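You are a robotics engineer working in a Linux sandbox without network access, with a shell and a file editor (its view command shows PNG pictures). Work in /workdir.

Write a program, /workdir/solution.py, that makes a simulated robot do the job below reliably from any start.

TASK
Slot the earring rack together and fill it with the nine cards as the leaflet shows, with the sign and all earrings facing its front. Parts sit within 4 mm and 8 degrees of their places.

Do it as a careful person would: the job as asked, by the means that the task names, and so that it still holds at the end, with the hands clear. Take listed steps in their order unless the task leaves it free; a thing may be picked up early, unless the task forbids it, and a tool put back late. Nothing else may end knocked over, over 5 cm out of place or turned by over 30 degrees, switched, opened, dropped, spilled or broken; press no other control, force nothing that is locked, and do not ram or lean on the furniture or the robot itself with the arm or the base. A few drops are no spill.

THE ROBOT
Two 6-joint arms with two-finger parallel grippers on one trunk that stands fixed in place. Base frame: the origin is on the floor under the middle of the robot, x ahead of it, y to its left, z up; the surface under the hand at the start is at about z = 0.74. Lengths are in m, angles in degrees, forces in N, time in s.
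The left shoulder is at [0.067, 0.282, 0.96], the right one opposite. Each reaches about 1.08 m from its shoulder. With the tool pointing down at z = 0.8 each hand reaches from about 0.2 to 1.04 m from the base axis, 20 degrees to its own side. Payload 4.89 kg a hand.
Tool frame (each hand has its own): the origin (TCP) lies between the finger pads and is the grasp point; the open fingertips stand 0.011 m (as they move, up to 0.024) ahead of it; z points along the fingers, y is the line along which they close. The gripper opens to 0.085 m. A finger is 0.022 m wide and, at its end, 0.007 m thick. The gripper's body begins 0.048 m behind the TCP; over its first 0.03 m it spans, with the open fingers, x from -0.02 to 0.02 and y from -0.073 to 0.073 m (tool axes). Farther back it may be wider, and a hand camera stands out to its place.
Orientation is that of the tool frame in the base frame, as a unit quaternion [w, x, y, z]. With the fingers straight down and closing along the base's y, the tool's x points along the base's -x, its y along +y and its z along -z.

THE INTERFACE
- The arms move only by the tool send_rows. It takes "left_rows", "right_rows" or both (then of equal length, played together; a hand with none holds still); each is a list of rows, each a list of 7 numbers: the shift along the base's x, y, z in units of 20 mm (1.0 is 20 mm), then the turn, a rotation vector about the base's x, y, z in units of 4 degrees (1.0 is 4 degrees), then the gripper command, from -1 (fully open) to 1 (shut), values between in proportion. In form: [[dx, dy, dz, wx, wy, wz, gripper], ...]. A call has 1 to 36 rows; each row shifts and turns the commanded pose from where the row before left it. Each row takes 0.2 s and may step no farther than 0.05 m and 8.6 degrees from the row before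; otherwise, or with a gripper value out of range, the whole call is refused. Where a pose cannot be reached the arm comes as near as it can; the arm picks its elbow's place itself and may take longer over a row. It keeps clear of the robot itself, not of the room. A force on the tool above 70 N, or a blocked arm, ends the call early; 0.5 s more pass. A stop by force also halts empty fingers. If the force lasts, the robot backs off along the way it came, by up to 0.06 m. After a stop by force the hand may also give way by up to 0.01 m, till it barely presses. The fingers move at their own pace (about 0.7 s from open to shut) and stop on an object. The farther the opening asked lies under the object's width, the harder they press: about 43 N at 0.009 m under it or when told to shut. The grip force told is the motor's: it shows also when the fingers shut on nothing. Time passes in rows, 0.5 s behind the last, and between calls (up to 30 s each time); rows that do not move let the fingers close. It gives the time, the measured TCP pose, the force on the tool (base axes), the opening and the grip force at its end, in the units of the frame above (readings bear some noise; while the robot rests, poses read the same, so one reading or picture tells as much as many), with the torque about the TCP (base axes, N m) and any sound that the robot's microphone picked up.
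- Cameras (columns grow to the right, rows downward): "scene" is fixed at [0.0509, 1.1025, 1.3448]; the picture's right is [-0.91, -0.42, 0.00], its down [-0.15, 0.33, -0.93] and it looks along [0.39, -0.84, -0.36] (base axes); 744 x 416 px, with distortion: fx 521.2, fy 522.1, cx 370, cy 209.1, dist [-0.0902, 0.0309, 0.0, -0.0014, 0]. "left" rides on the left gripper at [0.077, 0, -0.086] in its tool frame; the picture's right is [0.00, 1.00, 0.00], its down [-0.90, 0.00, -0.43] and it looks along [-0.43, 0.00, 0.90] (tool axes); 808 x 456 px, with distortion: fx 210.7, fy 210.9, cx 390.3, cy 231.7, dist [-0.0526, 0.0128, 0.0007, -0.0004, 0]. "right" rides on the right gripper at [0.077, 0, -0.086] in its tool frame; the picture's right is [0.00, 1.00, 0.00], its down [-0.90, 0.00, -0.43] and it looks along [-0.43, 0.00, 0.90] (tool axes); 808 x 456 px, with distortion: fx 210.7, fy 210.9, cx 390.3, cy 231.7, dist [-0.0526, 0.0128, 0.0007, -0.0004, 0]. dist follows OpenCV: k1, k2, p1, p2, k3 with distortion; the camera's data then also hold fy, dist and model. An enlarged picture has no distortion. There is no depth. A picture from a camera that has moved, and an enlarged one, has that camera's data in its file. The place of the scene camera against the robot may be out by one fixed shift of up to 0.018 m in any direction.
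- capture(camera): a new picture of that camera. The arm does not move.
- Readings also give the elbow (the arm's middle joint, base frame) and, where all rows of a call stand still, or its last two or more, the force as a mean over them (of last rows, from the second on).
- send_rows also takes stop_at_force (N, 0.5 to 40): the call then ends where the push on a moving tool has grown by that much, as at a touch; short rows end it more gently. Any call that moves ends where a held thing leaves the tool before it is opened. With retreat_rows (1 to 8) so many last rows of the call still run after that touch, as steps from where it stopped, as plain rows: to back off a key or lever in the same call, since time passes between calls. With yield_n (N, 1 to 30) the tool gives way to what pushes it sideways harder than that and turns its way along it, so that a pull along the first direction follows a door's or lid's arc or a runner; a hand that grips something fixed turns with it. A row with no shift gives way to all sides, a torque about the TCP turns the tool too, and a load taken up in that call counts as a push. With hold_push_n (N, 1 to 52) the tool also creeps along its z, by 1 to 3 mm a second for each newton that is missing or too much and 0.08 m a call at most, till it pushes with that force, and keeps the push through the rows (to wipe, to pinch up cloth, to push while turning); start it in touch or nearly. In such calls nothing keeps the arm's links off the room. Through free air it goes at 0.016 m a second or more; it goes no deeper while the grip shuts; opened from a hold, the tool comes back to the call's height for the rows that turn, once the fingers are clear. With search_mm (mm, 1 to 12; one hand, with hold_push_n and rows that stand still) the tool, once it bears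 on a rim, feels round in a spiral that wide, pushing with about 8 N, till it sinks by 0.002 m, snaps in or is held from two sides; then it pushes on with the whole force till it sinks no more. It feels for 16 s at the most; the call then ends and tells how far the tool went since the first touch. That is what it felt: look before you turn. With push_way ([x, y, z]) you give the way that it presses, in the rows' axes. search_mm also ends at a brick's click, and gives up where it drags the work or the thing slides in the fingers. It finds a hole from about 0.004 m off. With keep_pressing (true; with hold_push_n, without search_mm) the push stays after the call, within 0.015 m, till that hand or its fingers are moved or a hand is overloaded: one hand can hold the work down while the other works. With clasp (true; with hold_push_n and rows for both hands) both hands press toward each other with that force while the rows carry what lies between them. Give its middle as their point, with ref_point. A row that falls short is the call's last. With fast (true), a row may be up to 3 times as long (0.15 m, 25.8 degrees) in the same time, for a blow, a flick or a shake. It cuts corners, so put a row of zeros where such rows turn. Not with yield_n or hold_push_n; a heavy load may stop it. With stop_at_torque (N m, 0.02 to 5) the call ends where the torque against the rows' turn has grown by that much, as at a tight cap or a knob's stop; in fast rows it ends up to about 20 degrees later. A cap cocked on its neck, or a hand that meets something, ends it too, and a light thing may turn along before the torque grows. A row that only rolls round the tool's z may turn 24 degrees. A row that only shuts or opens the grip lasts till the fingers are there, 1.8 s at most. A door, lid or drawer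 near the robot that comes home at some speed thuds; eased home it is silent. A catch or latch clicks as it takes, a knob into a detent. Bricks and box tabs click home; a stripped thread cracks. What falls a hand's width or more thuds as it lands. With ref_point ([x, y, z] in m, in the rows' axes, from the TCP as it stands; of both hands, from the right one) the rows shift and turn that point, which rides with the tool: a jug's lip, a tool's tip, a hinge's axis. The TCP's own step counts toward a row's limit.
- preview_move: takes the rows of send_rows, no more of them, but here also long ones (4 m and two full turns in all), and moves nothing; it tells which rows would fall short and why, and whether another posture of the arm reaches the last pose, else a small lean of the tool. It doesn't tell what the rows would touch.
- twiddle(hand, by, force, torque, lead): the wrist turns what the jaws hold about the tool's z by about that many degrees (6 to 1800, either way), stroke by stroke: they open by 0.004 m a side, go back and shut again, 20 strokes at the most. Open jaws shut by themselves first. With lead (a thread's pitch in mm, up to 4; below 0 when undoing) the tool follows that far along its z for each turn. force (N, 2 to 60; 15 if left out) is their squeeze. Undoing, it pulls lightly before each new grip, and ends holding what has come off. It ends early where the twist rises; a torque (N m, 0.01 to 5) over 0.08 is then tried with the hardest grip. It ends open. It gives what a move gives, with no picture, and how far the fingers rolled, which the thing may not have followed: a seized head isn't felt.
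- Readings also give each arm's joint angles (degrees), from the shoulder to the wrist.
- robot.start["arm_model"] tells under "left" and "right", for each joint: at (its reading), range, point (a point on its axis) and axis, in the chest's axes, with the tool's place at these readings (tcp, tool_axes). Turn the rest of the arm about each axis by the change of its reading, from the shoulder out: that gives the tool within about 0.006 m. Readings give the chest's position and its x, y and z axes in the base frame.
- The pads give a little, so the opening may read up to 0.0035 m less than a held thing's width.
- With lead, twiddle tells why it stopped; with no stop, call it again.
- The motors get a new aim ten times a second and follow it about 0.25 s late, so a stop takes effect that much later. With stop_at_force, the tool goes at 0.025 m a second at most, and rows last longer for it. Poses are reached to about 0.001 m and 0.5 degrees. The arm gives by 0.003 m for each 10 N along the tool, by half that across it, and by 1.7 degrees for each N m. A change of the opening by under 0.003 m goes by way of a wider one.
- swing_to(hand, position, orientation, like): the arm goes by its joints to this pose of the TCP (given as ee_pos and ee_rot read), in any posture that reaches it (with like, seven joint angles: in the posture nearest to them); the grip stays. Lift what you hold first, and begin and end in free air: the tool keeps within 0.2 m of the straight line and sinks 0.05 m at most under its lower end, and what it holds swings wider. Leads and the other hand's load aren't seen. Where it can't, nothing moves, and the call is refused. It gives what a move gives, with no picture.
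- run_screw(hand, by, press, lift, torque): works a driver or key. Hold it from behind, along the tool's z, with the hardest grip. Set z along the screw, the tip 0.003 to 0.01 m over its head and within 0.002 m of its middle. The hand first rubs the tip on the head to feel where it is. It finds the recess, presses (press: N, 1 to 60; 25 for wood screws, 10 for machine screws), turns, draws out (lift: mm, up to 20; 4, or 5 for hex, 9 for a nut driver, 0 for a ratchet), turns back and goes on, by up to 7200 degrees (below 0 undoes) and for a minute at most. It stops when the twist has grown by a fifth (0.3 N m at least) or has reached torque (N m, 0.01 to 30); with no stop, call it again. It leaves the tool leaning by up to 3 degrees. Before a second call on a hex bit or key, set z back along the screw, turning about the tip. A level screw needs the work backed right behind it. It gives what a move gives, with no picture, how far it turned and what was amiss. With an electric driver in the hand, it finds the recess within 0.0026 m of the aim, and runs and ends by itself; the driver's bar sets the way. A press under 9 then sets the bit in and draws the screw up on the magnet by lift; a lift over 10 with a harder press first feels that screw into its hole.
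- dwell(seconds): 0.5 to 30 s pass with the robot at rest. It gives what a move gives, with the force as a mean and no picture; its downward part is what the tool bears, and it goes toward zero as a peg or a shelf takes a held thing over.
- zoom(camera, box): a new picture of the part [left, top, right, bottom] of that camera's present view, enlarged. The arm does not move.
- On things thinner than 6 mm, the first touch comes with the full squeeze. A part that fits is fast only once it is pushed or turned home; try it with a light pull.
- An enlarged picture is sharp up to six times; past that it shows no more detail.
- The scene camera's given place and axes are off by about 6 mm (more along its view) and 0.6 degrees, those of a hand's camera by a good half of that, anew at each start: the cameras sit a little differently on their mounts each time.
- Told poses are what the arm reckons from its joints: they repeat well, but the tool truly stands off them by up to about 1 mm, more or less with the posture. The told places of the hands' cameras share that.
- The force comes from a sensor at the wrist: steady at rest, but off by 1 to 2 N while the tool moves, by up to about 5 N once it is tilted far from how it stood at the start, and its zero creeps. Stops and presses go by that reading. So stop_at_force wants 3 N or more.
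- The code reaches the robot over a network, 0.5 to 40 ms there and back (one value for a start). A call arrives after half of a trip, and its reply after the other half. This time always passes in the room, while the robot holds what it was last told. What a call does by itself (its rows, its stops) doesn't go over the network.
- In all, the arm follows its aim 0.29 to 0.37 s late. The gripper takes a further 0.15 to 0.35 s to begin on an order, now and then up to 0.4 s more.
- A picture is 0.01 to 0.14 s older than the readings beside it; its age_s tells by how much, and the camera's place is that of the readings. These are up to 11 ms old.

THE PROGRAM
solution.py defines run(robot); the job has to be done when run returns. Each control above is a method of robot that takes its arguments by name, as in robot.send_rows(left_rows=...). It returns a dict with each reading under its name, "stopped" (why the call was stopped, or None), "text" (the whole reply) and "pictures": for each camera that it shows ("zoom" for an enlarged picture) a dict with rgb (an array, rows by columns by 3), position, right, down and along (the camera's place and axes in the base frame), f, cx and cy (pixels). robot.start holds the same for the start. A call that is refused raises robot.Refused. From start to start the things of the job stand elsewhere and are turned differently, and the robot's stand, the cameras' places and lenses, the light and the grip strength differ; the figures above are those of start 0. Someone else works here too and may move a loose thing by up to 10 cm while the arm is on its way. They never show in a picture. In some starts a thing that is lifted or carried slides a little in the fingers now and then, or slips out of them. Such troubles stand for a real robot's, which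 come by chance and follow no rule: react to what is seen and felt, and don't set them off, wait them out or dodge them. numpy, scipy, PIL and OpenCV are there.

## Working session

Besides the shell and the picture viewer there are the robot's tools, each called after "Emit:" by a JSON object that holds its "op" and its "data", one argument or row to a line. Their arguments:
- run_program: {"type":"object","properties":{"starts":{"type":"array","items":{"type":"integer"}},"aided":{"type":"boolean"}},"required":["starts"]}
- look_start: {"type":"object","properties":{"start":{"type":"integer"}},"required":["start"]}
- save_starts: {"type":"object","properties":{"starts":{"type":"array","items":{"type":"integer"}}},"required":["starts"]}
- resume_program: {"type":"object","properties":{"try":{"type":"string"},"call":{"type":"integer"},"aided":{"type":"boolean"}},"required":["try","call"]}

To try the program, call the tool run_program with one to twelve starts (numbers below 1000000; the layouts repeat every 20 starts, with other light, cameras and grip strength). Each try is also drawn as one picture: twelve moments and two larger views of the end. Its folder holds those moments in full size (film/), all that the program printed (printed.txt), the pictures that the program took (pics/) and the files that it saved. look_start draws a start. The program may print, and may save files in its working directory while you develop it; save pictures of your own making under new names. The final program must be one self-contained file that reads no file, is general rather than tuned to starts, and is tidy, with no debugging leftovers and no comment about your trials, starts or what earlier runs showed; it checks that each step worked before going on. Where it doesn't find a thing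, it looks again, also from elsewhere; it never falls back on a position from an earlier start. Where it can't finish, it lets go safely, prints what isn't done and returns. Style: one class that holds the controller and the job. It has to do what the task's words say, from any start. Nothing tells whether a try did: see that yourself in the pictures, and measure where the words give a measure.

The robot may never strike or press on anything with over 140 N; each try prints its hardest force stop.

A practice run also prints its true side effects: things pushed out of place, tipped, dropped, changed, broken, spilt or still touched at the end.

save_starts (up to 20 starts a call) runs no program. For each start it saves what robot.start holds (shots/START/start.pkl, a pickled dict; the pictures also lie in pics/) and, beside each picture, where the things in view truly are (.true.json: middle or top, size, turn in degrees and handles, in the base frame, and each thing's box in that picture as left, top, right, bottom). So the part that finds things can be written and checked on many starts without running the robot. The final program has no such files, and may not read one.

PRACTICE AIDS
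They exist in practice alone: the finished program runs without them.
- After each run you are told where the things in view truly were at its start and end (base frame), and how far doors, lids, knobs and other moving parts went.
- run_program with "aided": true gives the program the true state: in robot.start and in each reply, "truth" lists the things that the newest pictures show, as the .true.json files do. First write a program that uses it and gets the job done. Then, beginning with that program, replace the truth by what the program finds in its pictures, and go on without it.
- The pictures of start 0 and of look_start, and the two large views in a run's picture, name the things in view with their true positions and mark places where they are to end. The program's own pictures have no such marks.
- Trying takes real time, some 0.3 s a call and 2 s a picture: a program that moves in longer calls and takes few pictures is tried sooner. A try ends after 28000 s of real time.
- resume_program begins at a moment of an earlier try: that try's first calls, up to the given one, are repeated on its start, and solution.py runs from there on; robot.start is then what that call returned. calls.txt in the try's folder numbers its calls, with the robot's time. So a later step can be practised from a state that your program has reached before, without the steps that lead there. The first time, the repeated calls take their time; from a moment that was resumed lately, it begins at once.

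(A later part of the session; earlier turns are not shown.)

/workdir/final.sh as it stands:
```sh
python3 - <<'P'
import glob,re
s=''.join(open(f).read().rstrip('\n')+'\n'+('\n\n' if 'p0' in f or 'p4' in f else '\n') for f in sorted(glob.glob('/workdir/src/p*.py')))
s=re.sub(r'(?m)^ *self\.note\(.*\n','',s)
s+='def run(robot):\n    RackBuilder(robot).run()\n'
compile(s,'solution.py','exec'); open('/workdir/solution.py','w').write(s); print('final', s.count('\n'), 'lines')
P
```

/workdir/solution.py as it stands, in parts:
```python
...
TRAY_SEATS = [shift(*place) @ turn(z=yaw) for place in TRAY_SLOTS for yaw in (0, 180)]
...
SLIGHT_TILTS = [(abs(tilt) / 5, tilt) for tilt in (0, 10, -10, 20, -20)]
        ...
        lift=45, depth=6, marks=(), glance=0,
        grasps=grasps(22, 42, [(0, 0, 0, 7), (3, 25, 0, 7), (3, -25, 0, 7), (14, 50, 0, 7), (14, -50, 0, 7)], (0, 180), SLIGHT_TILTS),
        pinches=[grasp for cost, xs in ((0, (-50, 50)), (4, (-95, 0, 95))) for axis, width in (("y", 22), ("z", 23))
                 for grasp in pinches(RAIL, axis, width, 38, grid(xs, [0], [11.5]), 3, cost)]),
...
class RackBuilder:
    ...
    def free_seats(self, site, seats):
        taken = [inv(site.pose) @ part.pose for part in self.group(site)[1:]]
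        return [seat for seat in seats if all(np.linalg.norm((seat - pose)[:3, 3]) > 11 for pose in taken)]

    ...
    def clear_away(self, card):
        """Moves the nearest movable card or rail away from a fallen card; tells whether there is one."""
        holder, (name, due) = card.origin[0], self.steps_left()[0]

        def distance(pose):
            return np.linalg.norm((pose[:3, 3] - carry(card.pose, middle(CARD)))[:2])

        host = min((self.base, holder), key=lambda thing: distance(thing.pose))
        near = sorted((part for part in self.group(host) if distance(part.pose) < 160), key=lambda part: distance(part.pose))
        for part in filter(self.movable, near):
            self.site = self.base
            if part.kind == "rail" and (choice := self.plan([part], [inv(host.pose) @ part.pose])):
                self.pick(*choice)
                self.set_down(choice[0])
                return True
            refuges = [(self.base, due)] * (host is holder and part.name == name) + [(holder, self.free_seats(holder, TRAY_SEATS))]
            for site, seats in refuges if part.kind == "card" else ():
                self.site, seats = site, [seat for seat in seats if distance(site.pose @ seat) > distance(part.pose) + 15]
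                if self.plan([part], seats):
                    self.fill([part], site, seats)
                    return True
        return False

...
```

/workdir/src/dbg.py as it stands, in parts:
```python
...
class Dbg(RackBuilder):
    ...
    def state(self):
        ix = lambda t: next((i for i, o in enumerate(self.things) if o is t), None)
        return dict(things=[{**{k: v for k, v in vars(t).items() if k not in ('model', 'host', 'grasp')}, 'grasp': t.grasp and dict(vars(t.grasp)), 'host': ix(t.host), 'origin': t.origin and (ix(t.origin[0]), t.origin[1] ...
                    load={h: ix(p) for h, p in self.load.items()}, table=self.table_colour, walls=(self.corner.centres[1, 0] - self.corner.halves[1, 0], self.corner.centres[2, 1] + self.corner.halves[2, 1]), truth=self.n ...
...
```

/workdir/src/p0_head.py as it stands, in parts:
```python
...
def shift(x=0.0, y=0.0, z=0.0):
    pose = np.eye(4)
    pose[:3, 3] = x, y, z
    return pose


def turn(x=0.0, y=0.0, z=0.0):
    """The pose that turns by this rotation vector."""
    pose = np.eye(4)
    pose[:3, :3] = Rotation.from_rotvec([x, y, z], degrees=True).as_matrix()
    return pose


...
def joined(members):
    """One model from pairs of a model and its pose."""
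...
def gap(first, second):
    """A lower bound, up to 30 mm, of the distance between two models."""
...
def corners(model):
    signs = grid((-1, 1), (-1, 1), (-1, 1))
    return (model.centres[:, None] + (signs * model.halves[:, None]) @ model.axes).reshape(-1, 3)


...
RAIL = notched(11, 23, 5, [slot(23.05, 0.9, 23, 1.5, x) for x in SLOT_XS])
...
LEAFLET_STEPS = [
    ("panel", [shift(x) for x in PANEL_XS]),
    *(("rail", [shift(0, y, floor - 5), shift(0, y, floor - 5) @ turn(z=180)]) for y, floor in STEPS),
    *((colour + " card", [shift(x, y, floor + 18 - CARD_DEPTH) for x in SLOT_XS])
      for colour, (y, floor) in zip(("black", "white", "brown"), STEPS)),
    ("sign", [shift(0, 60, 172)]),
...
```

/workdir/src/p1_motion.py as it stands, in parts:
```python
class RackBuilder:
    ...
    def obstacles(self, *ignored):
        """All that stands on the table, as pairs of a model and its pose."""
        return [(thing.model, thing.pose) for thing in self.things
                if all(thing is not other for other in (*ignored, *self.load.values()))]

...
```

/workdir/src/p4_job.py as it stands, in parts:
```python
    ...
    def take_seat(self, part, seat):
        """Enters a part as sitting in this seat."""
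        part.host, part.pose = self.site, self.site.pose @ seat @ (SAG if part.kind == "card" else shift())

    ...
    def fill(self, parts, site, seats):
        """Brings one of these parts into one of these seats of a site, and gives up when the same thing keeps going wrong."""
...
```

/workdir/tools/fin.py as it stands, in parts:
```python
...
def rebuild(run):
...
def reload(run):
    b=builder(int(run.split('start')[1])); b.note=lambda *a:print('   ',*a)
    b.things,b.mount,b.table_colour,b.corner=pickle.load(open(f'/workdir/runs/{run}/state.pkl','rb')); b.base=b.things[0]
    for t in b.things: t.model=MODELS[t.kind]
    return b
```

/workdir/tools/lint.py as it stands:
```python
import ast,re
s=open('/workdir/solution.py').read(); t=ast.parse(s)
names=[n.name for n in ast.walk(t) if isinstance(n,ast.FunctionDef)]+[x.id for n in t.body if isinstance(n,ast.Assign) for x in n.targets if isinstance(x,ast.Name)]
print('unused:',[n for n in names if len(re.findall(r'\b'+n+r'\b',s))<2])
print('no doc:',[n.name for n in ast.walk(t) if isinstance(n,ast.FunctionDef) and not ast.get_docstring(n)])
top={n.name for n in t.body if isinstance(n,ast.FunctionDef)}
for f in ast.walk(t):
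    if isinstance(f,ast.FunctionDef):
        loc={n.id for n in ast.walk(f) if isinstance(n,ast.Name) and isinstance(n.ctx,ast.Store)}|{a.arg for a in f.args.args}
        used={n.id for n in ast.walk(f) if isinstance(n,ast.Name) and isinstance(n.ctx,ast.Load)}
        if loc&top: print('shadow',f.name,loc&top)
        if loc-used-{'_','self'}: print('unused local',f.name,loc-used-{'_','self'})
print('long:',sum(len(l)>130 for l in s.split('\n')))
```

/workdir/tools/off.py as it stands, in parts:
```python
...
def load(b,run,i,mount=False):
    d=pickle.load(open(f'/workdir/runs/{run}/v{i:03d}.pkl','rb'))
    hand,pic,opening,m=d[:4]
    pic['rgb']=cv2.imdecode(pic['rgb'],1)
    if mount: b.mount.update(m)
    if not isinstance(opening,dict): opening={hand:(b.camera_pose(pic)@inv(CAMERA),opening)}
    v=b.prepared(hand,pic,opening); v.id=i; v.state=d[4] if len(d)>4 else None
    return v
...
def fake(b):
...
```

Emit:
{"op": "run_program", "data": {
  "starts": [601,607,612,613,614,615,616,617,618,619,620,621]
}}

```text
start 601: the program ran to its end; ended at 758 s after 313 calls; force stops 0; side effects: none; picture: runs/039_start601/film.png
truly, at the start (base frame, m): rack base middle [0.606, -0.118, 0.749], turned 179.0 degrees; stepped side panel middle [0.951, 0.159, 0.846], turned -125.0 degrees; stepped side panel middle [0.919, 0.115, 0.846], turned -125.0 degrees; slotted rail middle [0.55, -0.426, 0.751], turned -77.0 degrees; black earring card middle [0.644, 0.143, 0.779], turned -108.0 degrees; black earring card middle [0.659, 0.062, 0.779], turned -108.0 degrees; black earring card middle [0.742, 0.187, 0.779], turned -108.0 degrees; slotted rail middle [0.649, -0.39, 0.751], turned -90.0 degrees; white earring card middle [0.666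, 0.212, 0.779], turned -108.0 degrees; white earring card middle [0.682, 0.131, 0.779], turned -108.0 degrees; white earring card middle [0.697, 0.05, 0.779], turned -108.0 degrees; slotted rail middle [0.727, -0.44, 0.751], turned -90.0 degrees; brown earring card middle [0.621, 0.075, 0.779], turned -108.0 degrees; brown earring card middle [0.704, 0.199, 0.779], turned -108.0 degrees; brown earring card middle [0.72, 0.118, 0.779], turned -108.0 degrees; green sign middle [0.804, -0.346, 0.769], turned -90.0 degrees
truly, at the end (base frame, m): rack base middle [0.606, -0.118, 0.749], turned 179.0 degrees; stepped side panel middle [0.521, -0.117, 0.846], turned 179.0 degrees; stepped side panel middle [0.691, -0.119, 0.846], turned 179.0 degrees; slotted rail middle [0.607, -0.07, 0.782], turned 179.0 degrees; black earring card middle [0.543, -0.065, 0.815], turned 179.0 degrees; black earring card middle [0.671, -0.067, 0.815], turned 179.0 degrees; black earring card middle [0.606, -0.067, 0.815], turned 179.0 degrees; slotted rail middle [0.606, -0.15, 0.842], turned 179.0 degrees; white earring card middle [0.67, -0.107, 0.845], turned 180.0 degrees; white earring card middle [0.542, -0.106, 0.845], turned 180.0 degrees; white earring card middle [0.607, -0.107, 0.845], turned 180.0 degrees; slotted rail middle [0.607, -0.11, 0.812], turned 180.0 degrees; brown earring card middle [0.606, -0.147, 0.875], turned 180.0 degrees; brown earring card middle [0.542, -0.146, 0.875], turned 179.0 degrees; brown earring card middle [0.67, -0.147, 0.875], turned 179.0 degrees; green sign middle [0.605, -0.178, 0.941], turned 179.0 degrees
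The rack is put together and holds all nine cards.

start 607: the program ran to its end; ended at 828 s after 336 calls; force stops 0; side effects: none; picture: runs/039_start607/film.png
truly, at the start (base frame, m): rack base middle [0.731, -0.059, 0.749], turned 10.0 degrees; stepped side panel middle [0.969, 0.136, 0.846], turned -53.0 degrees; stepped side panel middle [1.002, 0.093, 0.846], turned -53.0 degrees; slotted rail middle [0.649, -0.462, 0.751], turned 84.0 degrees; black earring card middle [0.596, 0.227, 0.779], turned -117.0 degrees; black earring card middle [0.599, 0.144, 0.779], turned -117.0 degrees; black earring card middle [0.7, 0.254, 0.779], turned -117.0 degrees; slotted rail middle [0.787, -0.314, 0.751], turned -86.0 degrees; white earring card middle [0.629, 0.291, 0.779], turned -117.0 degrees; white earring card middle [0.632, 0.208, 0.779], turned -117.0 degrees; white earring card middle [0.635, 0.126, 0.779], turned -117.0 degrees; slotted rail middle [0.509, -0.265, 0.751], turned 83.0 degrees; brown earring card middle [0.563, 0.163, 0.779], turned -117.0 degrees; brown earring card middle [0.665, 0.272, 0.779], turned -117.0 degrees; brown earring card middle [0.667, 0.19, 0.779], turned -117.0 degrees; green sign middle [0.86, -0.409, 0.769], turned -88.0 degrees
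truly, at the end (base frame, m): rack base middle [0.731, -0.059, 0.749], turned 10.0 degrees; stepped side panel middle [0.815, -0.044, 0.846], turned 10.0 degrees; stepped side panel middle [0.647, -0.073, 0.846], turned 10.0 degrees; slotted rail middle [0.74, -0.106, 0.782], turned 10.0 degrees; black earring card middle [0.677, -0.121, 0.815], turned 10.0 degrees; black earring card middle [0.741, -0.109, 0.815], turned 10.0 degrees; black earring card middle [0.804, -0.099, 0.815], turned 10.0 degrees; slotted rail middle [0.726, -0.027, 0.842], turned -170.0 degrees; white earring card middle [0.796, -0.058, 0.845], turned 10.0 degrees; white earring card middle [0.671, -0.081, 0.845], turned 10.0 degrees; white earring card middle [0.733, -0.07, 0.845], turned 10.0 degrees; slotted rail middle [0.733, -0.066, 0.812], turned 10.0 degrees; brown earring card middle [0.727, -0.03, 0.875], turned 10.0 degrees; brown earring card middle [0.663, -0.041, 0.875], turned 10.0 degrees; brown earring card middle [0.79, -0.02, 0.875], turned 10.0 degrees; green sign middle [0.721, 0.001, 0.941], turned 10.0 degrees
The rack is put together and holds all nine cards.

start 612: the program ran to its end; ended at 808 s after 318 calls; force stops 0; side effects: none; picture: runs/039_start612/film.png
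truly, at the start (base frame, m): rack base middle [0.723, -0.046, 0.749], turned 14.0 degrees; stepped side panel middle [0.843, 0.212, 0.846], turned -113.0 degrees; stepped side panel middle [0.822, 0.162, 0.846], turned -113.0 degrees; slotted rail middle [0.473, -0.398, 0.751], turned -45.0 degrees; black earring card middle [0.566, 0.219, 0.779], turned -91.0 degrees; black earring card middle [0.604, 0.146, 0.779], turned -91.0 degrees; black earring card middle [0.647, 0.289, 0.779], turned -91.0 degrees; slotted rail middle [0.652, -0.337, 0.751], turned -90.0 degrees; white earring card middle [0.567, 0.291, 0.779], turned -91.0 degrees; white earring card middle [0.606, 0.218, 0.779], turned -91.0 degrees; white earring card middle [0.644, 0.145, 0.779], turned -91.0 degrees; slotted rail middle [0.493, -0.142, 0.751], turned -71.0 degrees; brown earring card middle [0.564, 0.147, 0.779], turned -91.0 degrees; brown earring card middle [0.607, 0.29, 0.779], turned -91.0 degrees; brown earring card middle [0.646, 0.217, 0.779], turned -91.0 degrees; green sign middle [0.808, -0.402, 0.769], turned -104.0 degrees
truly, at the end (base frame, m): rack base middle [0.724, -0.046, 0.749], turned 14.0 degrees; stepped side panel middle [0.641, -0.066, 0.846], turned 14.0 degrees; stepped side panel middle [0.806, -0.026, 0.846], turned 14.0 degrees; slotted rail middle [0.725, -0.054, 0.812], turned 14.0 degrees; black earring card middle [0.673, -0.112, 0.815], turned 14.0 degrees; black earring card middle [0.736, -0.096, 0.815], turned 14.0 degrees; black earring card middle [0.798, -0.081, 0.815], turned 14.0 degrees; slotted rail middle [0.716, -0.015, 0.842], turned -166.0 degrees; white earring card middle [0.663, -0.073, 0.845], turned 14.0 degrees; white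 earring card middle [0.789, -0.042, 0.845], turned 14.0 degrees; white earring card middle [0.726, -0.057, 0.845], turned 14.0 degrees; slotted rail middle [0.735, -0.092, 0.782], turned -166.0 degrees; brown earring card middle [0.716, -0.019, 0.875], turned 14.0 degrees; brown earring card middle [0.654, -0.033, 0.875], turned 14.0 degrees; brown earring card middle [0.778, -0.003, 0.875], turned 14.0 degrees; green sign middle [0.71, 0.012, 0.941], turned 14.0 degrees
The rack is put together and holds all nine cards.

start 613: the program ran to its end; ended at 783 s after 310 calls; force stops 0; side effects: none; picture: runs/039_start613/film.png
truly, at the start (base frame, m): rack base middle [0.684, -0.013, 0.749], turned -14.0 degrees; stepped side panel middle [0.89, 0.222, 0.846], turned -118.0 degrees; stepped side panel middle [0.865, 0.174, 0.846], turned -118.0 degrees; slotted rail middle [0.475, -0.246, 0.751], turned -113.0 degrees; black earring card middle [0.623, 0.288, 0.779], turned -117.0 degrees; black earring card middle [0.625, 0.206, 0.779], turned -117.0 degrees; black earring card middle [0.727, 0.316, 0.779], turned -117.0 degrees; slotted rail middle [0.592, -0.285, 0.751], turned -89.0 degrees; white earring card middle [0.655, 0.352, 0.779], turned -117.0 degrees; white earring card middle [0.658, 0.27, 0.779], turned -117.0 degrees; white earring card middle [0.661, 0.188, 0.779], turned -117.0 degrees; slotted rail middle [0.701, -0.287, 0.751], turned -102.0 degrees; brown earring card middle [0.59, 0.224, 0.779], turned -117.0 degrees; brown earring card middle [0.691, 0.334, 0.779], turned -117.0 degrees; brown earring card middle [0.694, 0.252, 0.779], turned -117.0 degrees; green sign middle [0.805, -0.322, 0.769],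 turned -89.0 degrees
truly, at the end (base frame, m): rack base middle [0.684, -0.013, 0.749], turned -14.0 degrees; stepped side panel middle [0.602, 0.008, 0.846], turned -14.0 degrees; stepped side panel middle [0.766, -0.034, 0.846], turned -14.0 degrees; slotted rail middle [0.672, -0.06, 0.782], turned 166.0 degrees; black earring card middle [0.671, -0.062, 0.815], turned -14.0 degrees; black earring card middle [0.61, -0.048, 0.815], turned -14.0 degrees; black earring card middle [0.734, -0.078, 0.815], turned -14.0 degrees; slotted rail middle [0.692, 0.018, 0.842], turned 166.0 degrees; white earring card middle [0.744, -0.04, 0.845], turned -14.0 degrees; white earring card middle [0.619, -0.009, 0.845], turned -14.0 degrees; white earring card middle [0.681, -0.025, 0.845], turned -14.0 degrees; slotted rail middle [0.682, -0.021, 0.812], turned 166.0 degrees; brown earring card middle [0.691, 0.014, 0.875], turned -14.0 degrees; brown earring card middle [0.753, -0.002, 0.875], turned -14.0 degrees; brown earring card middle [0.629, 0.03, 0.875], turned -14.0 degrees; green sign middle [0.699, 0.045, 0.941], turned -14.0 degrees
The rack is put together and holds all nine cards.

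start 614: the program ran to its end; ended at 792 s after 317 calls; force stops 0; side effects: none; picture: runs/039_start614/film.png
truly, at the start (base frame, m): rack base middle [0.533, -0.066, 0.749], turned 156.0 degrees; stepped side panel middle [0.998, 0.217, 0.846], turned -111.0 degrees; stepped side panel middle [0.978, 0.166, 0.846], turned -111.0 degrees; slotted rail middle [0.773, -0.338, 0.751], turned -92.0 degrees; black earring card middle [0.736, 0.218, 0.779], turned -109.0 degrees; black earring card middle [0.751, 0.137, 0.779], turned -109.0 degrees; black earring card middle [0.835, 0.261, 0.779], turned -109.0 degrees; slotted rail middle [0.716, -0.365, 0.751], turned -85.0 degrees; white earring card middle [0.759, 0.287, 0.779], turned -109.0 degrees; white earring card middle [0.774, 0.206, 0.779], turned -109.0 degrees; white earring card middle [0.789, 0.125, 0.779], turned -109.0 degrees; slotted rail middle [0.598, -0.332, 0.751], turned 77.0 degrees; brown earring card middle [0.713, 0.15, 0.779], turned -109.0 degrees; brown earring card middle [0.797, 0.274, 0.779], turned -109.0 degrees; brown earring card middle [0.812, 0.193, 0.779], turned -109.0 degrees; green sign middle [0.867, -0.24, 0.769], turned -88.0 degrees
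truly, at the end (base frame, m): rack base middle [0.533, -0.066, 0.749], turned 156.0 degrees; stepped side panel middle [0.61, -0.102, 0.846], turned 156.0 degrees; stepped side panel middle [0.455, -0.032, 0.846], turned 156.0 degrees; slotted rail middle [0.536, -0.059, 0.812], turned -24.0 degrees; black earring card middle [0.554, -0.02, 0.815], turned 156.0 degrees; black earring card middle [0.496, 0.007, 0.815], turned 156.0 degrees; black earring card middle [0.612, -0.046, 0.815], turned 156.0 degrees; slotted rail middle [0.552, -0.023, 0.782], turned -24.0 degrees; white earring card middle [0.596, -0.082, 0.845], turned 156.0 degrees; white earring card middle [0.479, -0.029, 0.845], turned 156.0 degrees; white earring card middle [0.538, -0.056, 0.845], turned 156.0 degrees; slotted rail middle [0.52, -0.096, 0.842], turned 156.0 degrees; brown earring card middle [0.522, -0.092, 0.875], turned 156.0 degrees; brown earring card middle [0.579, -0.119, 0.875], turned 156.0 degrees; brown earring card middle [0.463, -0.066, 0.875], turned 156.0 degrees; green sign middle [0.508, -0.121, 0.941], turned 156.0 degrees
The rack is put together and holds all nine cards.

start 615: the program ran to its end; ended at 824 s after 332 calls; force stops 0; side effects: none; picture: runs/039_start615/film.png
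truly, at the start (base frame, m): rack base middle [0.661, -0.029, 0.749], turned -167.0 degrees; stepped side panel middle [0.917, 0.171, 0.846], turned -124.0 degrees; stepped side panel middle [0.887, 0.126, 0.846], turned -124.0 degrees; slotted rail middle [0.551, -0.31, 0.751], turned -121.0 degrees; black earring card middle [0.537, 0.223, 0.779], turned -79.0 degrees; black earring card middle [0.59, 0.16, 0.779], turned -79.0 degrees; black earring card middle [0.602, 0.309, 0.779], turned -79.0 degrees; slotted rail middle [0.669, -0.364, 0.751], turned -90.0 degrees; white earring card middle [0.524, 0.294, 0.779], turned -79.0 degrees; white earring card middle [0.576, 0.231, 0.779], turned -79.0 degrees; white earring card middle [0.629, 0.167, 0.779], turned -79.0 degrees; slotted rail middle [0.717, -0.274, 0.751], turned -89.0 degrees; brown earring card middle [0.551, 0.153, 0.779], turned -79.0 degrees; brown earring card middle [0.563, 0.301, 0.779], turned -79.0 degrees; brown earring card middle [0.616, 0.238, 0.779], turned -79.0 degrees; green sign middle [0.793, -0.297, 0.769], turned -91.0 degrees
truly, at the end (base frame, m): rack base middle [0.661, -0.029, 0.749], turned -167.0 degrees; stepped side panel middle [0.744, -0.01, 0.846], turned -167.0 degrees; stepped side panel middle [0.578, -0.048, 0.846], turned -167.0 degrees; slotted rail middle [0.669, -0.06, 0.842], turned -167.0 degrees; black earring card middle [0.65, 0.022, 0.815], turned -167.0 degrees; black earring card middle [0.712, 0.036, 0.815], turned -167.0 degrees; black earring card middle [0.587, 0.007, 0.815], turned -167.0 degrees; slotted rail middle [0.651, 0.018, 0.782], turned -167.0 degrees; white earring card middle [0.596, -0.032, 0.845], turned -167.0 degrees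; white earring card middle [0.722, -0.003, 0.845], turned -167.0 degrees; white earring card middle [0.659, -0.017, 0.845], turned -167.0 degrees; slotted rail middle [0.66, -0.021, 0.812], turned -167.0 degrees; brown earring card middle [0.668, -0.057, 0.875], turned -167.0 degrees; brown earring card middle [0.605, -0.071, 0.875], turned -167.0 degrees; brown earring card middle [0.73, -0.042, 0.875], turned -167.0 degrees; green sign middle [0.675, -0.087, 0.941], turned -167.0 degrees
The rack is put together and holds all nine cards.

start 616: the program ran to its end; ended at 824 s after 330 calls; force stops 0; side effects: none; picture: runs/039_start616/film.png
truly, at the start (base frame, m): rack base middle [0.58, 0.023, 0.749], turned 18.0 degrees; stepped side panel middle [0.794, 0.279, 0.846], turned -66.0 degrees; stepped side panel middle [0.816, 0.229, 0.846], turned -66.0 degrees; slotted rail middle [0.481, -0.269, 0.751], turned 65.0 degrees; black earring card middle [0.538, 0.341, 0.779], turned -118.0 degrees; black earring card middle [0.539, 0.258, 0.779], turned -118.0 degrees; black earring card middle [0.643, 0.366, 0.779], turned -118.0 degrees; slotted rail middle [0.654, -0.244, 0.751], turned -78.0 degrees; white earring card middle [0.572, 0.404, 0.779], turned -118.0 degrees; white earring card middle [0.573, 0.322, 0.779], turned -118.0 degrees; white earring card middle [0.574, 0.239, 0.779], turned -118.0 degrees; slotted rail middle [0.719, -0.254, 0.751], turned -90.0 degrees; brown earring card middle [0.504, 0.278, 0.779], turned -118.0 degrees; brown earring card middle [0.607, 0.385, 0.779], turned -118.0 degrees; brown earring card middle [0.608, 0.303, 0.779], turned -118.0 degrees; green sign middle [0.78, -0.304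, 0.769], turned -91.0 degrees
truly, at the end (base frame, m): rack base middle [0.58, 0.023, 0.749], turned 18.0 degrees; stepped side panel middle [0.661, 0.05, 0.846], turned 18.0 degrees; stepped side panel middle [0.5, -0.004, 0.846], turned 18.0 degrees; slotted rail middle [0.595, -0.022, 0.782], turned 18.0 degrees; black earring card middle [0.596, -0.026, 0.815], turned 18.0 degrees; black earring card middle [0.657, -0.005, 0.815], turned 18.0 degrees; black earring card middle [0.537, -0.046, 0.815], turned 18.0 degrees; slotted rail middle [0.583, 0.016, 0.812], turned -162.0 degrees; white earring card middle [0.523, -0.008, 0.845], turned 18.0 degrees; white earring card middle [0.645, 0.033, 0.845], turned 18.0 degrees; white earring card middle [0.584, 0.012, 0.845], turned 18.0 degrees; slotted rail middle [0.57, 0.054, 0.842], turned -162.0 degrees; brown earring card middle [0.572, 0.051, 0.875], turned 18.0 degrees; brown earring card middle [0.633, 0.071, 0.875], turned 18.0 degrees; brown earring card middle [0.511, 0.03, 0.875], turned 18.0 degrees; green sign middle [0.561, 0.081, 0.941], turned 18.0 degrees
The rack is put together and holds all nine cards.

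start 617: the program ran to its end; ended at 849 s after 343 calls; force stops 0; side effects: none; picture: runs/039_start617/film.png
truly, at the start (base frame, m): rack base middle [0.639, -0.022, 0.749], turned 176.0 degrees; stepped side panel middle [0.815, 0.18, 0.846], turned -89.0 degrees; stepped side panel middle [0.816, 0.126, 0.846], turned -89.0 degrees; slotted rail middle [0.519, -0.296, 0.751], turned -88.0 degrees; black earring card middle [0.563, 0.238, 0.779], turned -79.0 degrees; black earring card middle [0.615, 0.175, 0.779], turned -79.0 degrees; black earring card middle [0.628, 0.324, 0.779], turned -79.0 degrees; slotted rail middle [0.585, -0.297, 0.751], turned 85.0 degrees; white earring card middle [0.55, 0.309, 0.779], turned -79.0 degrees; white earring card middle [0.602, 0.246, 0.779], turned -79.0 degrees; white earring card middle [0.655, 0.182, 0.779], turned -79.0 degrees; slotted rail middle [0.666, -0.309, 0.751], turned -105.0 degrees; brown earring card middle [0.576, 0.168, 0.779], turned -79.0 degrees; brown earring card middle [0.589, 0.316, 0.779], turned -79.0 degrees; brown earring card middle [0.641, 0.253, 0.779], turned -79.0 degrees; green sign middle [0.758, -0.309, 0.769], turned -89.0 degrees
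truly, at the end (base frame, m): rack base middle [0.639, -0.022, 0.749], turned 176.0 degrees; stepped side panel middle [0.555, -0.017, 0.846], turned 176.0 degrees; stepped side panel middle [0.724, -0.028, 0.846], turned 176.0 degrees; slotted rail middle [0.643, 0.025, 0.782], turned 176.0 degrees; black earring card middle [0.643, 0.029, 0.815], turned 176.0 degrees; black earring card middle [0.707, 0.025, 0.815], turned 176.0 degrees; black earring card middle [0.58, 0.033, 0.815], turned 176.0 degrees; slotted rail middle [0.638, -0.054, 0.842], turned -4.0 degrees; white earring card middle [0.705, -0.015, 0.845], turned 176.0 degrees; white earring card middle [0.577, -0.006, 0.845], turned 176.0 degrees; white earring card middle [0.641, -0.01, 0.845], turned 176.0 degrees; slotted rail middle [0.64, -0.014, 0.812], turned 176.0 degrees; brown earring card middle [0.638, -0.051, 0.875], turned 176.0 degrees; brown earring card middle [0.701, -0.056, 0.875], turned 176.0 degrees; brown earring card middle [0.574, -0.047, 0.875], turned 177.0 degrees; green sign middle [0.636, -0.083, 0.941], turned 176.0 degrees
The rack is put together and holds all nine cards.

start 618: the program ran to its end; ended at 880 s after 342 calls; force stops 0; side effects: none; picture: runs/039_start618/film.png
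truly, at the start (base frame, m): rack base middle [0.587, 0.012, 0.749], turned 38.0 degrees; stepped side panel middle [0.696, 0.369, 0.846], turned -58.0 degrees; stepped side panel middle [0.725, 0.323, 0.846], turned -58.0 degrees; slotted rail middle [0.479, -0.378, 0.751], turned 44.0 degrees; black earring card middle [0.418, 0.289, 0.779], turned -70.0 degrees; black earring card middle [0.48, 0.235, 0.779], turned -70.0 degrees; black earring card middle [0.469, 0.384, 0.779], turned -70.0 degrees; slotted rail middle [0.403, -0.207, 0.751], turned -166.0 degrees; white earring card middle [0.394, 0.357, 0.779], turned -70.0 degrees; white earring card middle [0.456, 0.303, 0.779], turned -70.0 degrees; white earring card middle [0.518, 0.249, 0.779], turned -70.0 degrees; slotted rail middle [0.6, -0.29, 0.751], turned -88.0 degrees; brown earring card middle [0.443, 0.222, 0.779], turned -70.0 degrees; brown earring card middle [0.431, 0.371, 0.779], turned -70.0 degrees; brown earring card middle [0.493, 0.317, 0.779], turned -70.0 degrees; green sign middle [0.708, -0.311, 0.769], turned -90.0 degrees
truly, at the end (base frame, m): rack base middle [0.587, 0.011, 0.749], turned 38.0 degrees; stepped side panel middle [0.654, 0.064, 0.846], turned 38.0 degrees; stepped side panel middle [0.52, -0.041, 0.846], turned 38.0 degrees; slotted rail middle [0.592, 0.005, 0.812], turned 38.0 degrees; black earring card middle [0.619, -0.029, 0.815], turned 38.0 degrees; black earring card middle [0.67, 0.011, 0.815], turned 38.0 degrees; black earring card middle [0.568, -0.068, 0.815], turned 38.0 degrees; slotted rail middle [0.617, -0.026, 0.782], turned -142.0 degrees; white earring card middle [0.544, -0.037, 0.845], turned 38.0 degrees; white earring card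 middle [0.645, 0.042, 0.845], turned 38.0 degrees; white earring card middle [0.594, 0.002, 0.845], turned 38.0 degrees; slotted rail middle [0.567, 0.037, 0.842], turned -142.0 degrees; brown earring card middle [0.569, 0.034, 0.875], turned 38.0 degrees; brown earring card middle [0.62, 0.073, 0.875], turned 38.0 degrees; brown earring card middle [0.52, -0.005, 0.875], turned 38.0 degrees; green sign middle [0.55, 0.059, 0.941], turned 38.0 degrees
The rack is put together and holds all nine cards.

start 619: the program ran to its end; ended at 919 s after 356 calls; force stops 0; side effects: none; picture: runs/039_start619/film.png
truly, at the start (base frame, m): rack base middle [0.649, 0.034, 0.749], turned -22.0 degrees; stepped side panel middle [0.821, 0.291, 0.846], turned -77.0 degrees; stepped side panel middle [0.833, 0.239, 0.846], turned -77.0 degrees; slotted rail middle [0.432, -0.204, 0.751], turned -92.0 degrees; black earring card middle [0.549, 0.3, 0.779], turned -85.0 degrees; black earring card middle [0.595, 0.232, 0.779], turned -85.0 degrees; black earring card middle [0.623, 0.379, 0.779], turned -85.0 degrees; slotted rail middle [0.565, -0.289, 0.751], turned -62.0 degrees; white earring card middle [0.543, 0.372, 0.779], turned -85.0 degrees; white earring card middle [0.589, 0.304, 0.779], turned -85.0 degrees; white earring card middle [0.634, 0.235, 0.779], turned -85.0 degrees; slotted rail middle [0.665, -0.247, 0.751], turned -88.0 degrees; brown earring card middle [0.555, 0.229, 0.779], turned -85.0 degrees; brown earring card middle [0.583, 0.375, 0.779], turned -85.0 degrees; brown earring card middle [0.629, 0.307, 0.779], turned -85.0 degrees; green sign middle [0.76, -0.288, 0.769], turned -79.0 degrees
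truly, at the end (base frame, m): rack base middle [0.649, 0.034, 0.749], turned -22.0 degrees; stepped side panel middle [0.57, 0.066, 0.846], turned -22.0 degrees; stepped side panel middle [0.728, 0.002, 0.846], turned -22.0 degrees; slotted rail middle [0.631, -0.01, 0.782], turned 158.0 degrees; black earring card middle [0.629, -0.013, 0.815], turned -22.0 degrees; black earring card middle [0.57, 0.01, 0.815], turned -22.0 degrees; black earring card middle [0.689, -0.038, 0.815], turned -22.0 degrees; slotted rail middle [0.661, 0.064, 0.842], turned 158.0 degrees; white earring card middle [0.704, -0.001, 0.845], turned -22.0 degrees; white earring card middle [0.585, 0.048, 0.845], turned -22.0 degrees; white earring card middle [0.644, 0.024, 0.845], turned -22.0 degrees; slotted rail middle [0.646, 0.027, 0.812], turned -22.0 degrees; brown earring card middle [0.66, 0.06, 0.875], turned -22.0 degrees; brown earring card middle [0.719, 0.037, 0.875], turned -23.0 degrees; brown earring card middle [0.601, 0.085, 0.875], turned -23.0 degrees; green sign middle [0.672, 0.089, 0.941], turned -22.0 degrees
The rack is put together and holds all nine cards.

start 620: the program ran to its end; ended at 829 s after 336 calls; force stops 0; side effects: none; picture: runs/039_start620/film.png
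truly, at the start (base frame, m): rack base middle [0.669, -0.023, 0.749], turned -114.0 degrees; stepped side panel middle [0.8, 0.275, 0.846], turned -100.0 degrees; stepped side panel middle [0.791, 0.221, 0.846], turned -100.0 degrees; slotted rail middle [0.442, -0.158, 0.751], turned 54.0 degrees; black earring card middle [0.562, 0.263, 0.779], turned -93.0 degrees; black earring card middle [0.598, 0.189, 0.779], turned -93.0 degrees; black earring card middle [0.646, 0.331, 0.779], turned -93.0 degrees; slotted rail middle [0.608, -0.337, 0.751], turned -70.0 degrees; white earring card middle [0.566, 0.335, 0.779], turned -93.0 degrees; white earring card middle [0.602, 0.261, 0.779], turned -93.0 degrees; white earring card middle [0.638, 0.187, 0.779], turned -93.0 degrees; slotted rail middle [0.719, -0.344, 0.751], turned -92.0 degrees; brown earring card middle [0.558, 0.191, 0.779], turned -93.0 degrees; brown earring card middle [0.606, 0.333, 0.779], turned -93.0 degrees; brown earring card middle [0.642, 0.259, 0.779], turned -93.0 degrees; green sign middle [0.808, -0.374, 0.769], turned -87.0 degrees
truly, at the end (base frame, m): rack base middle [0.669, -0.023, 0.749], turned -114.0 degrees; stepped side panel middle [0.703, 0.055, 0.846], turned -114.0 degrees; stepped side panel middle [0.635, -0.101, 0.846], turned -114.0 degrees; slotted rail middle [0.662, -0.02, 0.812], turned -114.0 degrees; black earring card middle [0.621, -0.002, 0.815], turned -114.0 degrees; black earring card middle [0.648, 0.057, 0.815], turned -114.0 degrees; black earring card middle [0.596, -0.06, 0.815], turned -114.0 degrees; slotted rail middle [0.698, -0.035, 0.842], turned 66.0 degrees; white earring card middle [0.633, -0.077, 0.845], turned -114.0 degrees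; white earring card middle [0.684, 0.041, 0.845], turned -114.0 degrees; white earring card middle [0.658, -0.018, 0.845], turned -114.0 degrees; slotted rail middle [0.625, -0.003, 0.782], turned 66.0 degrees; brown earring card middle [0.695, -0.034, 0.875], turned -114.0 degrees; brown earring card middle [0.67, -0.093, 0.875], turned -114.0 degrees; brown earring card middle [0.721, 0.025, 0.875], turned -114.0 degrees; green sign middle [0.724, -0.046, 0.941], turned -114.0 degrees
The rack is put together and holds all nine cards.

start 621: the program ran to its end; ended at 769 s after 316 calls; force stops 0; side effects: none; picture: runs/039_start621/film.png
truly, at the start (base frame, m): rack base middle [0.606, -0.118, 0.749], turned 179.0 degrees; stepped side panel middle [0.951, 0.159, 0.846], turned -125.0 degrees; stepped side panel middle [0.919, 0.115, 0.846], turned -125.0 degrees; slotted rail middle [0.55, -0.426, 0.751], turned -77.0 degrees; black earring card middle [0.644, 0.143, 0.779], turned -108.0 degrees; black earring card middle [0.659, 0.062, 0.779], turned -108.0 degrees; black earring card middle [0.742, 0.186, 0.779], turned -108.0 degrees; slotted rail middle [0.649, -0.39, 0.751], turned -90.0 degrees; white earring card middle [0.667, 0.211, 0.779], turned -108.0 degrees; white earring card middle [0.682, 0.131, 0.779], turned -108.0 degrees; white earring card middle [0.697, 0.05, 0.779], turned -108.0 degrees; slotted rail middle [0.727, -0.44, 0.751], turned -90.0 degrees; brown earring card middle [0.621, 0.075, 0.779], turned -108.0 degrees; brown earring card middle [0.705, 0.199, 0.779], turned -108.0 degrees; brown earring card middle [0.72, 0.118, 0.779], turned -108.0 degrees; green sign middle [0.803, -0.347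, 0.769], turned -90.0 degrees
truly, at the end (base frame, m): rack base middle [0.606, -0.119, 0.749], turned 180.0 degrees; stepped side panel middle [0.521, -0.118, 0.846], turned 179.0 degrees; stepped side panel middle [0.691, -0.12, 0.846], turned 179.0 degrees; slotted rail middle [0.606, -0.071, 0.782], turned 179.0 degrees; black earring card middle [0.542, -0.066, 0.815], turned 179.0 degrees; black earring card middle [0.67, -0.068, 0.815], turned 179.0 degrees; black earring card middle [0.607, -0.067, 0.815], turned 179.0 degrees; slotted rail middle [0.606, -0.151, 0.842], turned 179.0 degrees; white earring card middle [0.67, -0.107, 0.845], turned 180.0 degrees; white earring card middle [0.542, -0.107, 0.845], turned 180.0 degrees; white earring card middle [0.607, -0.107, 0.845], turned 180.0 degrees; slotted rail middle [0.606, -0.111, 0.812], turned 180.0 degrees; brown earring card middle [0.606, -0.147, 0.875], turned 179.0 degrees; brown earring card middle [0.542, -0.147, 0.875], turned 179.0 degrees; brown earring card middle [0.67, -0.149, 0.875], turned 180.0 degrees; green sign middle [0.605, -0.179, 0.941], turned 180.0 degrees
The rack is put together and holds all nine cards.
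```

```bash
cd /workdir && cat > /tmp/m1.py <<'E'
exec(open('/workdir/tools/fin.py').read())
import traceback
rng=np.random.default_rng(int(sys.argv[1])); t0=time.time()
runs=sys.argv[2:]
for run in runs:
    if not glob.glob(f'/workdir/runs/{run}/state.pkl'): rebuild(run)
while time.time()-t0<240:
    run=runs[rng.integers(len(runs))]
    b=reload(run); b.site=b.base; fake(b); b.table_edge=b.corner.centres[1,0]-b.corner.halves[1,0]-800
    log=[]; b.note=lambda *a:log.append(a)
    def place(hand,part,seat): b.take_seat(part,seat); b.load[hand]=None
    b.place=place
    def locate(part,seats,anywhere=True):
        holder,home=part.origin; part.astray=False; part.sure=True
    b.locate=locate
    P=[t for t in b.things if t.kind=='panel']; R=[t for t in b.things if t.kind=='rail']
    for p,s in zip(P,LEAFLET_STEPS[0][1]): b.take_seat(p,s)
    r=R[rng.integers(3)]; old=r.pose
    for _ in range(500):
        a=rng.uniform(0,360); d=rng.uniform(30,100)
        r.pose=shift(*(d*turn(z=a)[:3,0]))@old@turn(z=rng.uniform(-12,12))
        g=gap(joined([(RAIL,shift(z=3)@r.pose)]),joined(b.obstacles(r)))
        if 2<g<16 and corners(joined([(RAIL,r.pose)]))[:,1].min()>-660: break
    else: continue
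    t1=time.time()
    try:
        for k in (1,2,3):
            b.fill([x for x in R if x.host is None],b.base,LEAFLET_STEPS[k][1])
        res='ok'
    except Setback as e: res='FAIL '+str(e)
    except Exception: res='CRASH '+traceback.format_exc()
    print(run,round(g),res,[ (l[0] if l[0]!='SETBACK' else str(l[1])[:22]) for l in log if l[0] in('NUDGE','SETBACK','HANDOVER')],round(time.time()-t1),flush=True)
E
(python3 /tmp/m1.py 1 038_start601 039_start614 039_start617 > /tmp/o1 2>&1 & python3 /tmp/m1.py 2 038_start607 039_start616 039_start618 > /tmp/o2 2>&1; wait); grep -h start /tmp/o1 /tmp/o2 | cut -c1-200; grep -A12 CRASH /tmp/o1 /tmp/o2 | head -40
```

```text
039_start614 15 ok [] 4
039_start614 11 ok [] 5
038_start601 11 ok [] 5
039_start617 8 ok [] 5
039_start614 6 ok [] 5
038_start601 2 ok [] 5
038_start601 12 ok [] 9
038_start601 8 ok ['HANDOVER', 'HANDOVER'] 13
039_start617 15 ok [] 5
038_start601 11 ok [] 5
039_start617 11 ok [] 5
038_start601 11 ok ['HANDOVER', 'HANDOVER'] 13
038_start601 8 ok [] 5
039_start614 12 ok ['HANDOVER', 'HANDOVER'] 11
039_start617 12 ok [] 5
039_start617 14 ok [] 5
039_start617 3 ok [] 5
039_start617 10 ok [] 9
039_start614 2 ok ['HANDOVER'] 12
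039_start614 10 ok [] 4
039_start617 8 ok ['HANDOVER', 'HANDOVER'] 12
039_start618 13 ok [] 5
039_start618 13 ok [] 4
039_start616 5 ok ['HANDOVER', 'HANDOVER'] 7
039_start618 4 ok [] 4
038_start607 12 ok ['HANDOVER', 'HANDOVER'] 8
039_start616 3 ok ['HANDOVER', 'HANDOVER'] 10
039_start618 10 ok [] 6
038_start607 10 ok [] 4
039_start618 12 ok ['HANDOVER', 'HANDOVER'] 7
038_start607 10 ok [] 4
038_start607 7 ok [] 4
038_start607 15 ok [] 5
039_start616 14 ok [] 4
039_start618 2 ok [] 4
039_start616 7 ok [] 4
038_start607 7 ok [] 5
039_start616 12 ok [] 4
039_start616 6 ok [] 4
039_start618 8 ok ['HANDOVER', 'HANDOVER'] 8
039_start616 13 ok ['HANDOVER', 'HANDOVER'] 11
039_start618 3 ok [] 5
039_start618 5 ok [] 5
039_start616 3 ok [] 4
038_start607 5 ok [] 4
039_start618 15 ok [] 5
038_start607 16 ok [] 5
```

View /workdir/runs/039_start619/film.png

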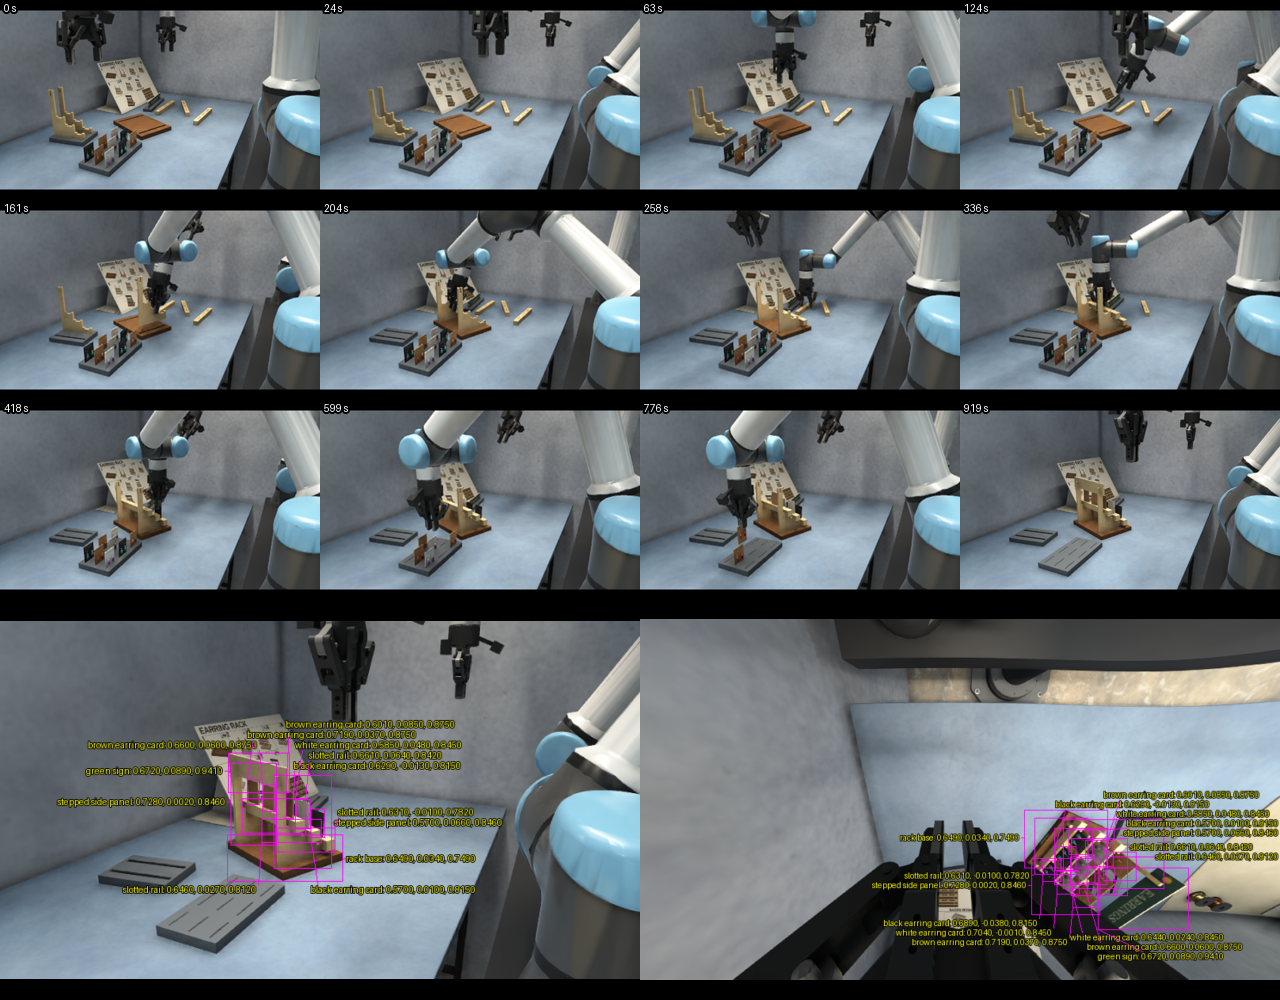

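```bash
cd /workdir && cp -r src src_bak_039 && cp solution.py solution_039.py && sed -n '334p;1846p' solution.py && python3 - <<'E'
import glob
def rep(a,b):
    fs=[f for f in glob.glob('src/p*.py') if a in open(f).read()]; assert len(fs)==1,(a,fs)
    s=open(fs[0]).read(); assert s.count(a)==1; open(fs[0],'w').write(s.replace(a,b))
rep("(14, 50, 0, 7), (14, -50, 0, 7)], (0, 180), SLIGHT_TILTS),","(14, 50, 0, 7), (14, -50, 0, 7)],\n                      (0, 180), SLIGHT_TILTS),")
rep("""            refuges = [(self.base, due)] * (host is holder and part.name == name) + [(holder, self.free_seats(holder, TRAY_SEATS))]
""","""            refuges = [(self.base, due)] * (host is holder and part.name == name)
            refuges.append((holder, self.free_seats(holder, TRAY_SEATS)))
""")
E
cat > /tmp/m2.py <<'E'
exec(open('/workdir/tools/fin.py').read())
for x,y in ((757,-370),(752,-360),(760,-390)):
    b=reload('038_start601'); b.site=b.base; fake(b); b.table_edge=290
    b.note=lambda *a:a[0] in('NUDGE','SETBACK','HANDOVER') and print('   ',*a[:4])
    def locate(part,seats,anywhere=True):
        holder,home=part.origin; part.astray=False; part.sure=True
    b.locate=locate
    P=[t for t in b.things if t.kind=='panel']; R=[t for t in b.things if t.kind=='rail']
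    for p,s in zip(P,LEAFLET_STEPS[0][1]): b.take_seat(p,s)
    b.take_seat(R[0],LEAFLET_STEPS[1][1][0]); b.take_seat(R[2],LEAFLET_STEPS[2][1][0])
    R[1].pose=shift(x,y,740)@turn(z=90); b.fill([R[1]],b.base,LEAFLET_STEPS[3][1])
E
python3 /tmp/m2.py; sh final.sh; python3 tools/lint.py; grep -n -i -E "start [0-9]|trial|earlier run|debug|TODO|self\.note\(|open\(" solution.py
```

```text
        grasps=grasps(22, 42, [(0, 0, 0, 7), (3, 25, 0, 7), (3, -25, 0, 7), (14, 50, 0, 7), (14, -50, 0, 7)], (0, 180), SLIGHT_TILTS),
            refuges = [(self.base, due)] * (host is holder and part.name == name) + [(holder, self.free_seats(holder, TRAY_SEATS))]
    NUDGE right [ 789.66 -380.07  764.24] [-138.    0.    0.]
    SETBACK the rail lies where no hand gets hold of it
    PLACE right rail base [ 0. 32. 85.]
    NUDGE right [ 784.66 -370.07  764.24] [-138.    0.    0.]
    SETBACK the rail lies where no hand gets hold of it
    PLACE right rail base [ 0. 32. 85.]
    NUDGE right [ 791.66 -399.56  766.12] [-138.    0.    0.]
    SETBACK the rail lies where no hand gets hold of it
    PLACE right rail base [ 0. 32. 85.]
final 1938 lines
unused: ['__init__']
no doc: ['shift', 'to_six', 'inv', 'unit', 'heading', 'grid', 'rectangle', 'solid', 'corners', 'run', '__init__', 'opening', 'go', 'set_jaws', 'travel', 'parking', 'park', 'camera_pose', 'group_model', 'shift_group', 'withdrawn', 'free_seats', 'at', 'attempt', 'base_at', 'residuals', 'roomy', 'distance']
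long: 0
595:            trials = ([shift(*(share * step)) @ poses[-1] for share in (0.5, 1)] for step in steps)
596:            way = next((way for way in trials if self.reaches(hand, way[1], stretch)
765:        trials = np.array(list(itertools.product(np.linspace(-1, 1, {1: 61, 2: 41}.get(len(free), 25)), repeat=len(free))))
766:        scores = np.zeros(len(trials))
779:                places = np.clip(np.rint(rates[chunk:chunk + 200] @ trials.T).astype(int) + span, 0, 2 * span)
782:        best[free] = trials[np.argmax(scores * (1 - 0.01 * np.sum(trials ** 2, axis=1)))] * ranges
996:            trials = (poses[:kept, None] @ steps).reshape(-1, 4, 4)
997:            trials[:, 2, 3] = np.maximum(trials[:, 2, 3], TABLE - 2 + np.abs(trials[:, 2, :3]) @ half)
998:            scores = sum(self.likeness(clue, model, trials, slack) for clue in clues).reshape(-1, tries) / len(views)
1000:            poses, scores = trials[order * tries + scores.argmax(axis=1)[order]], scores.max(axis=1)[order]
```

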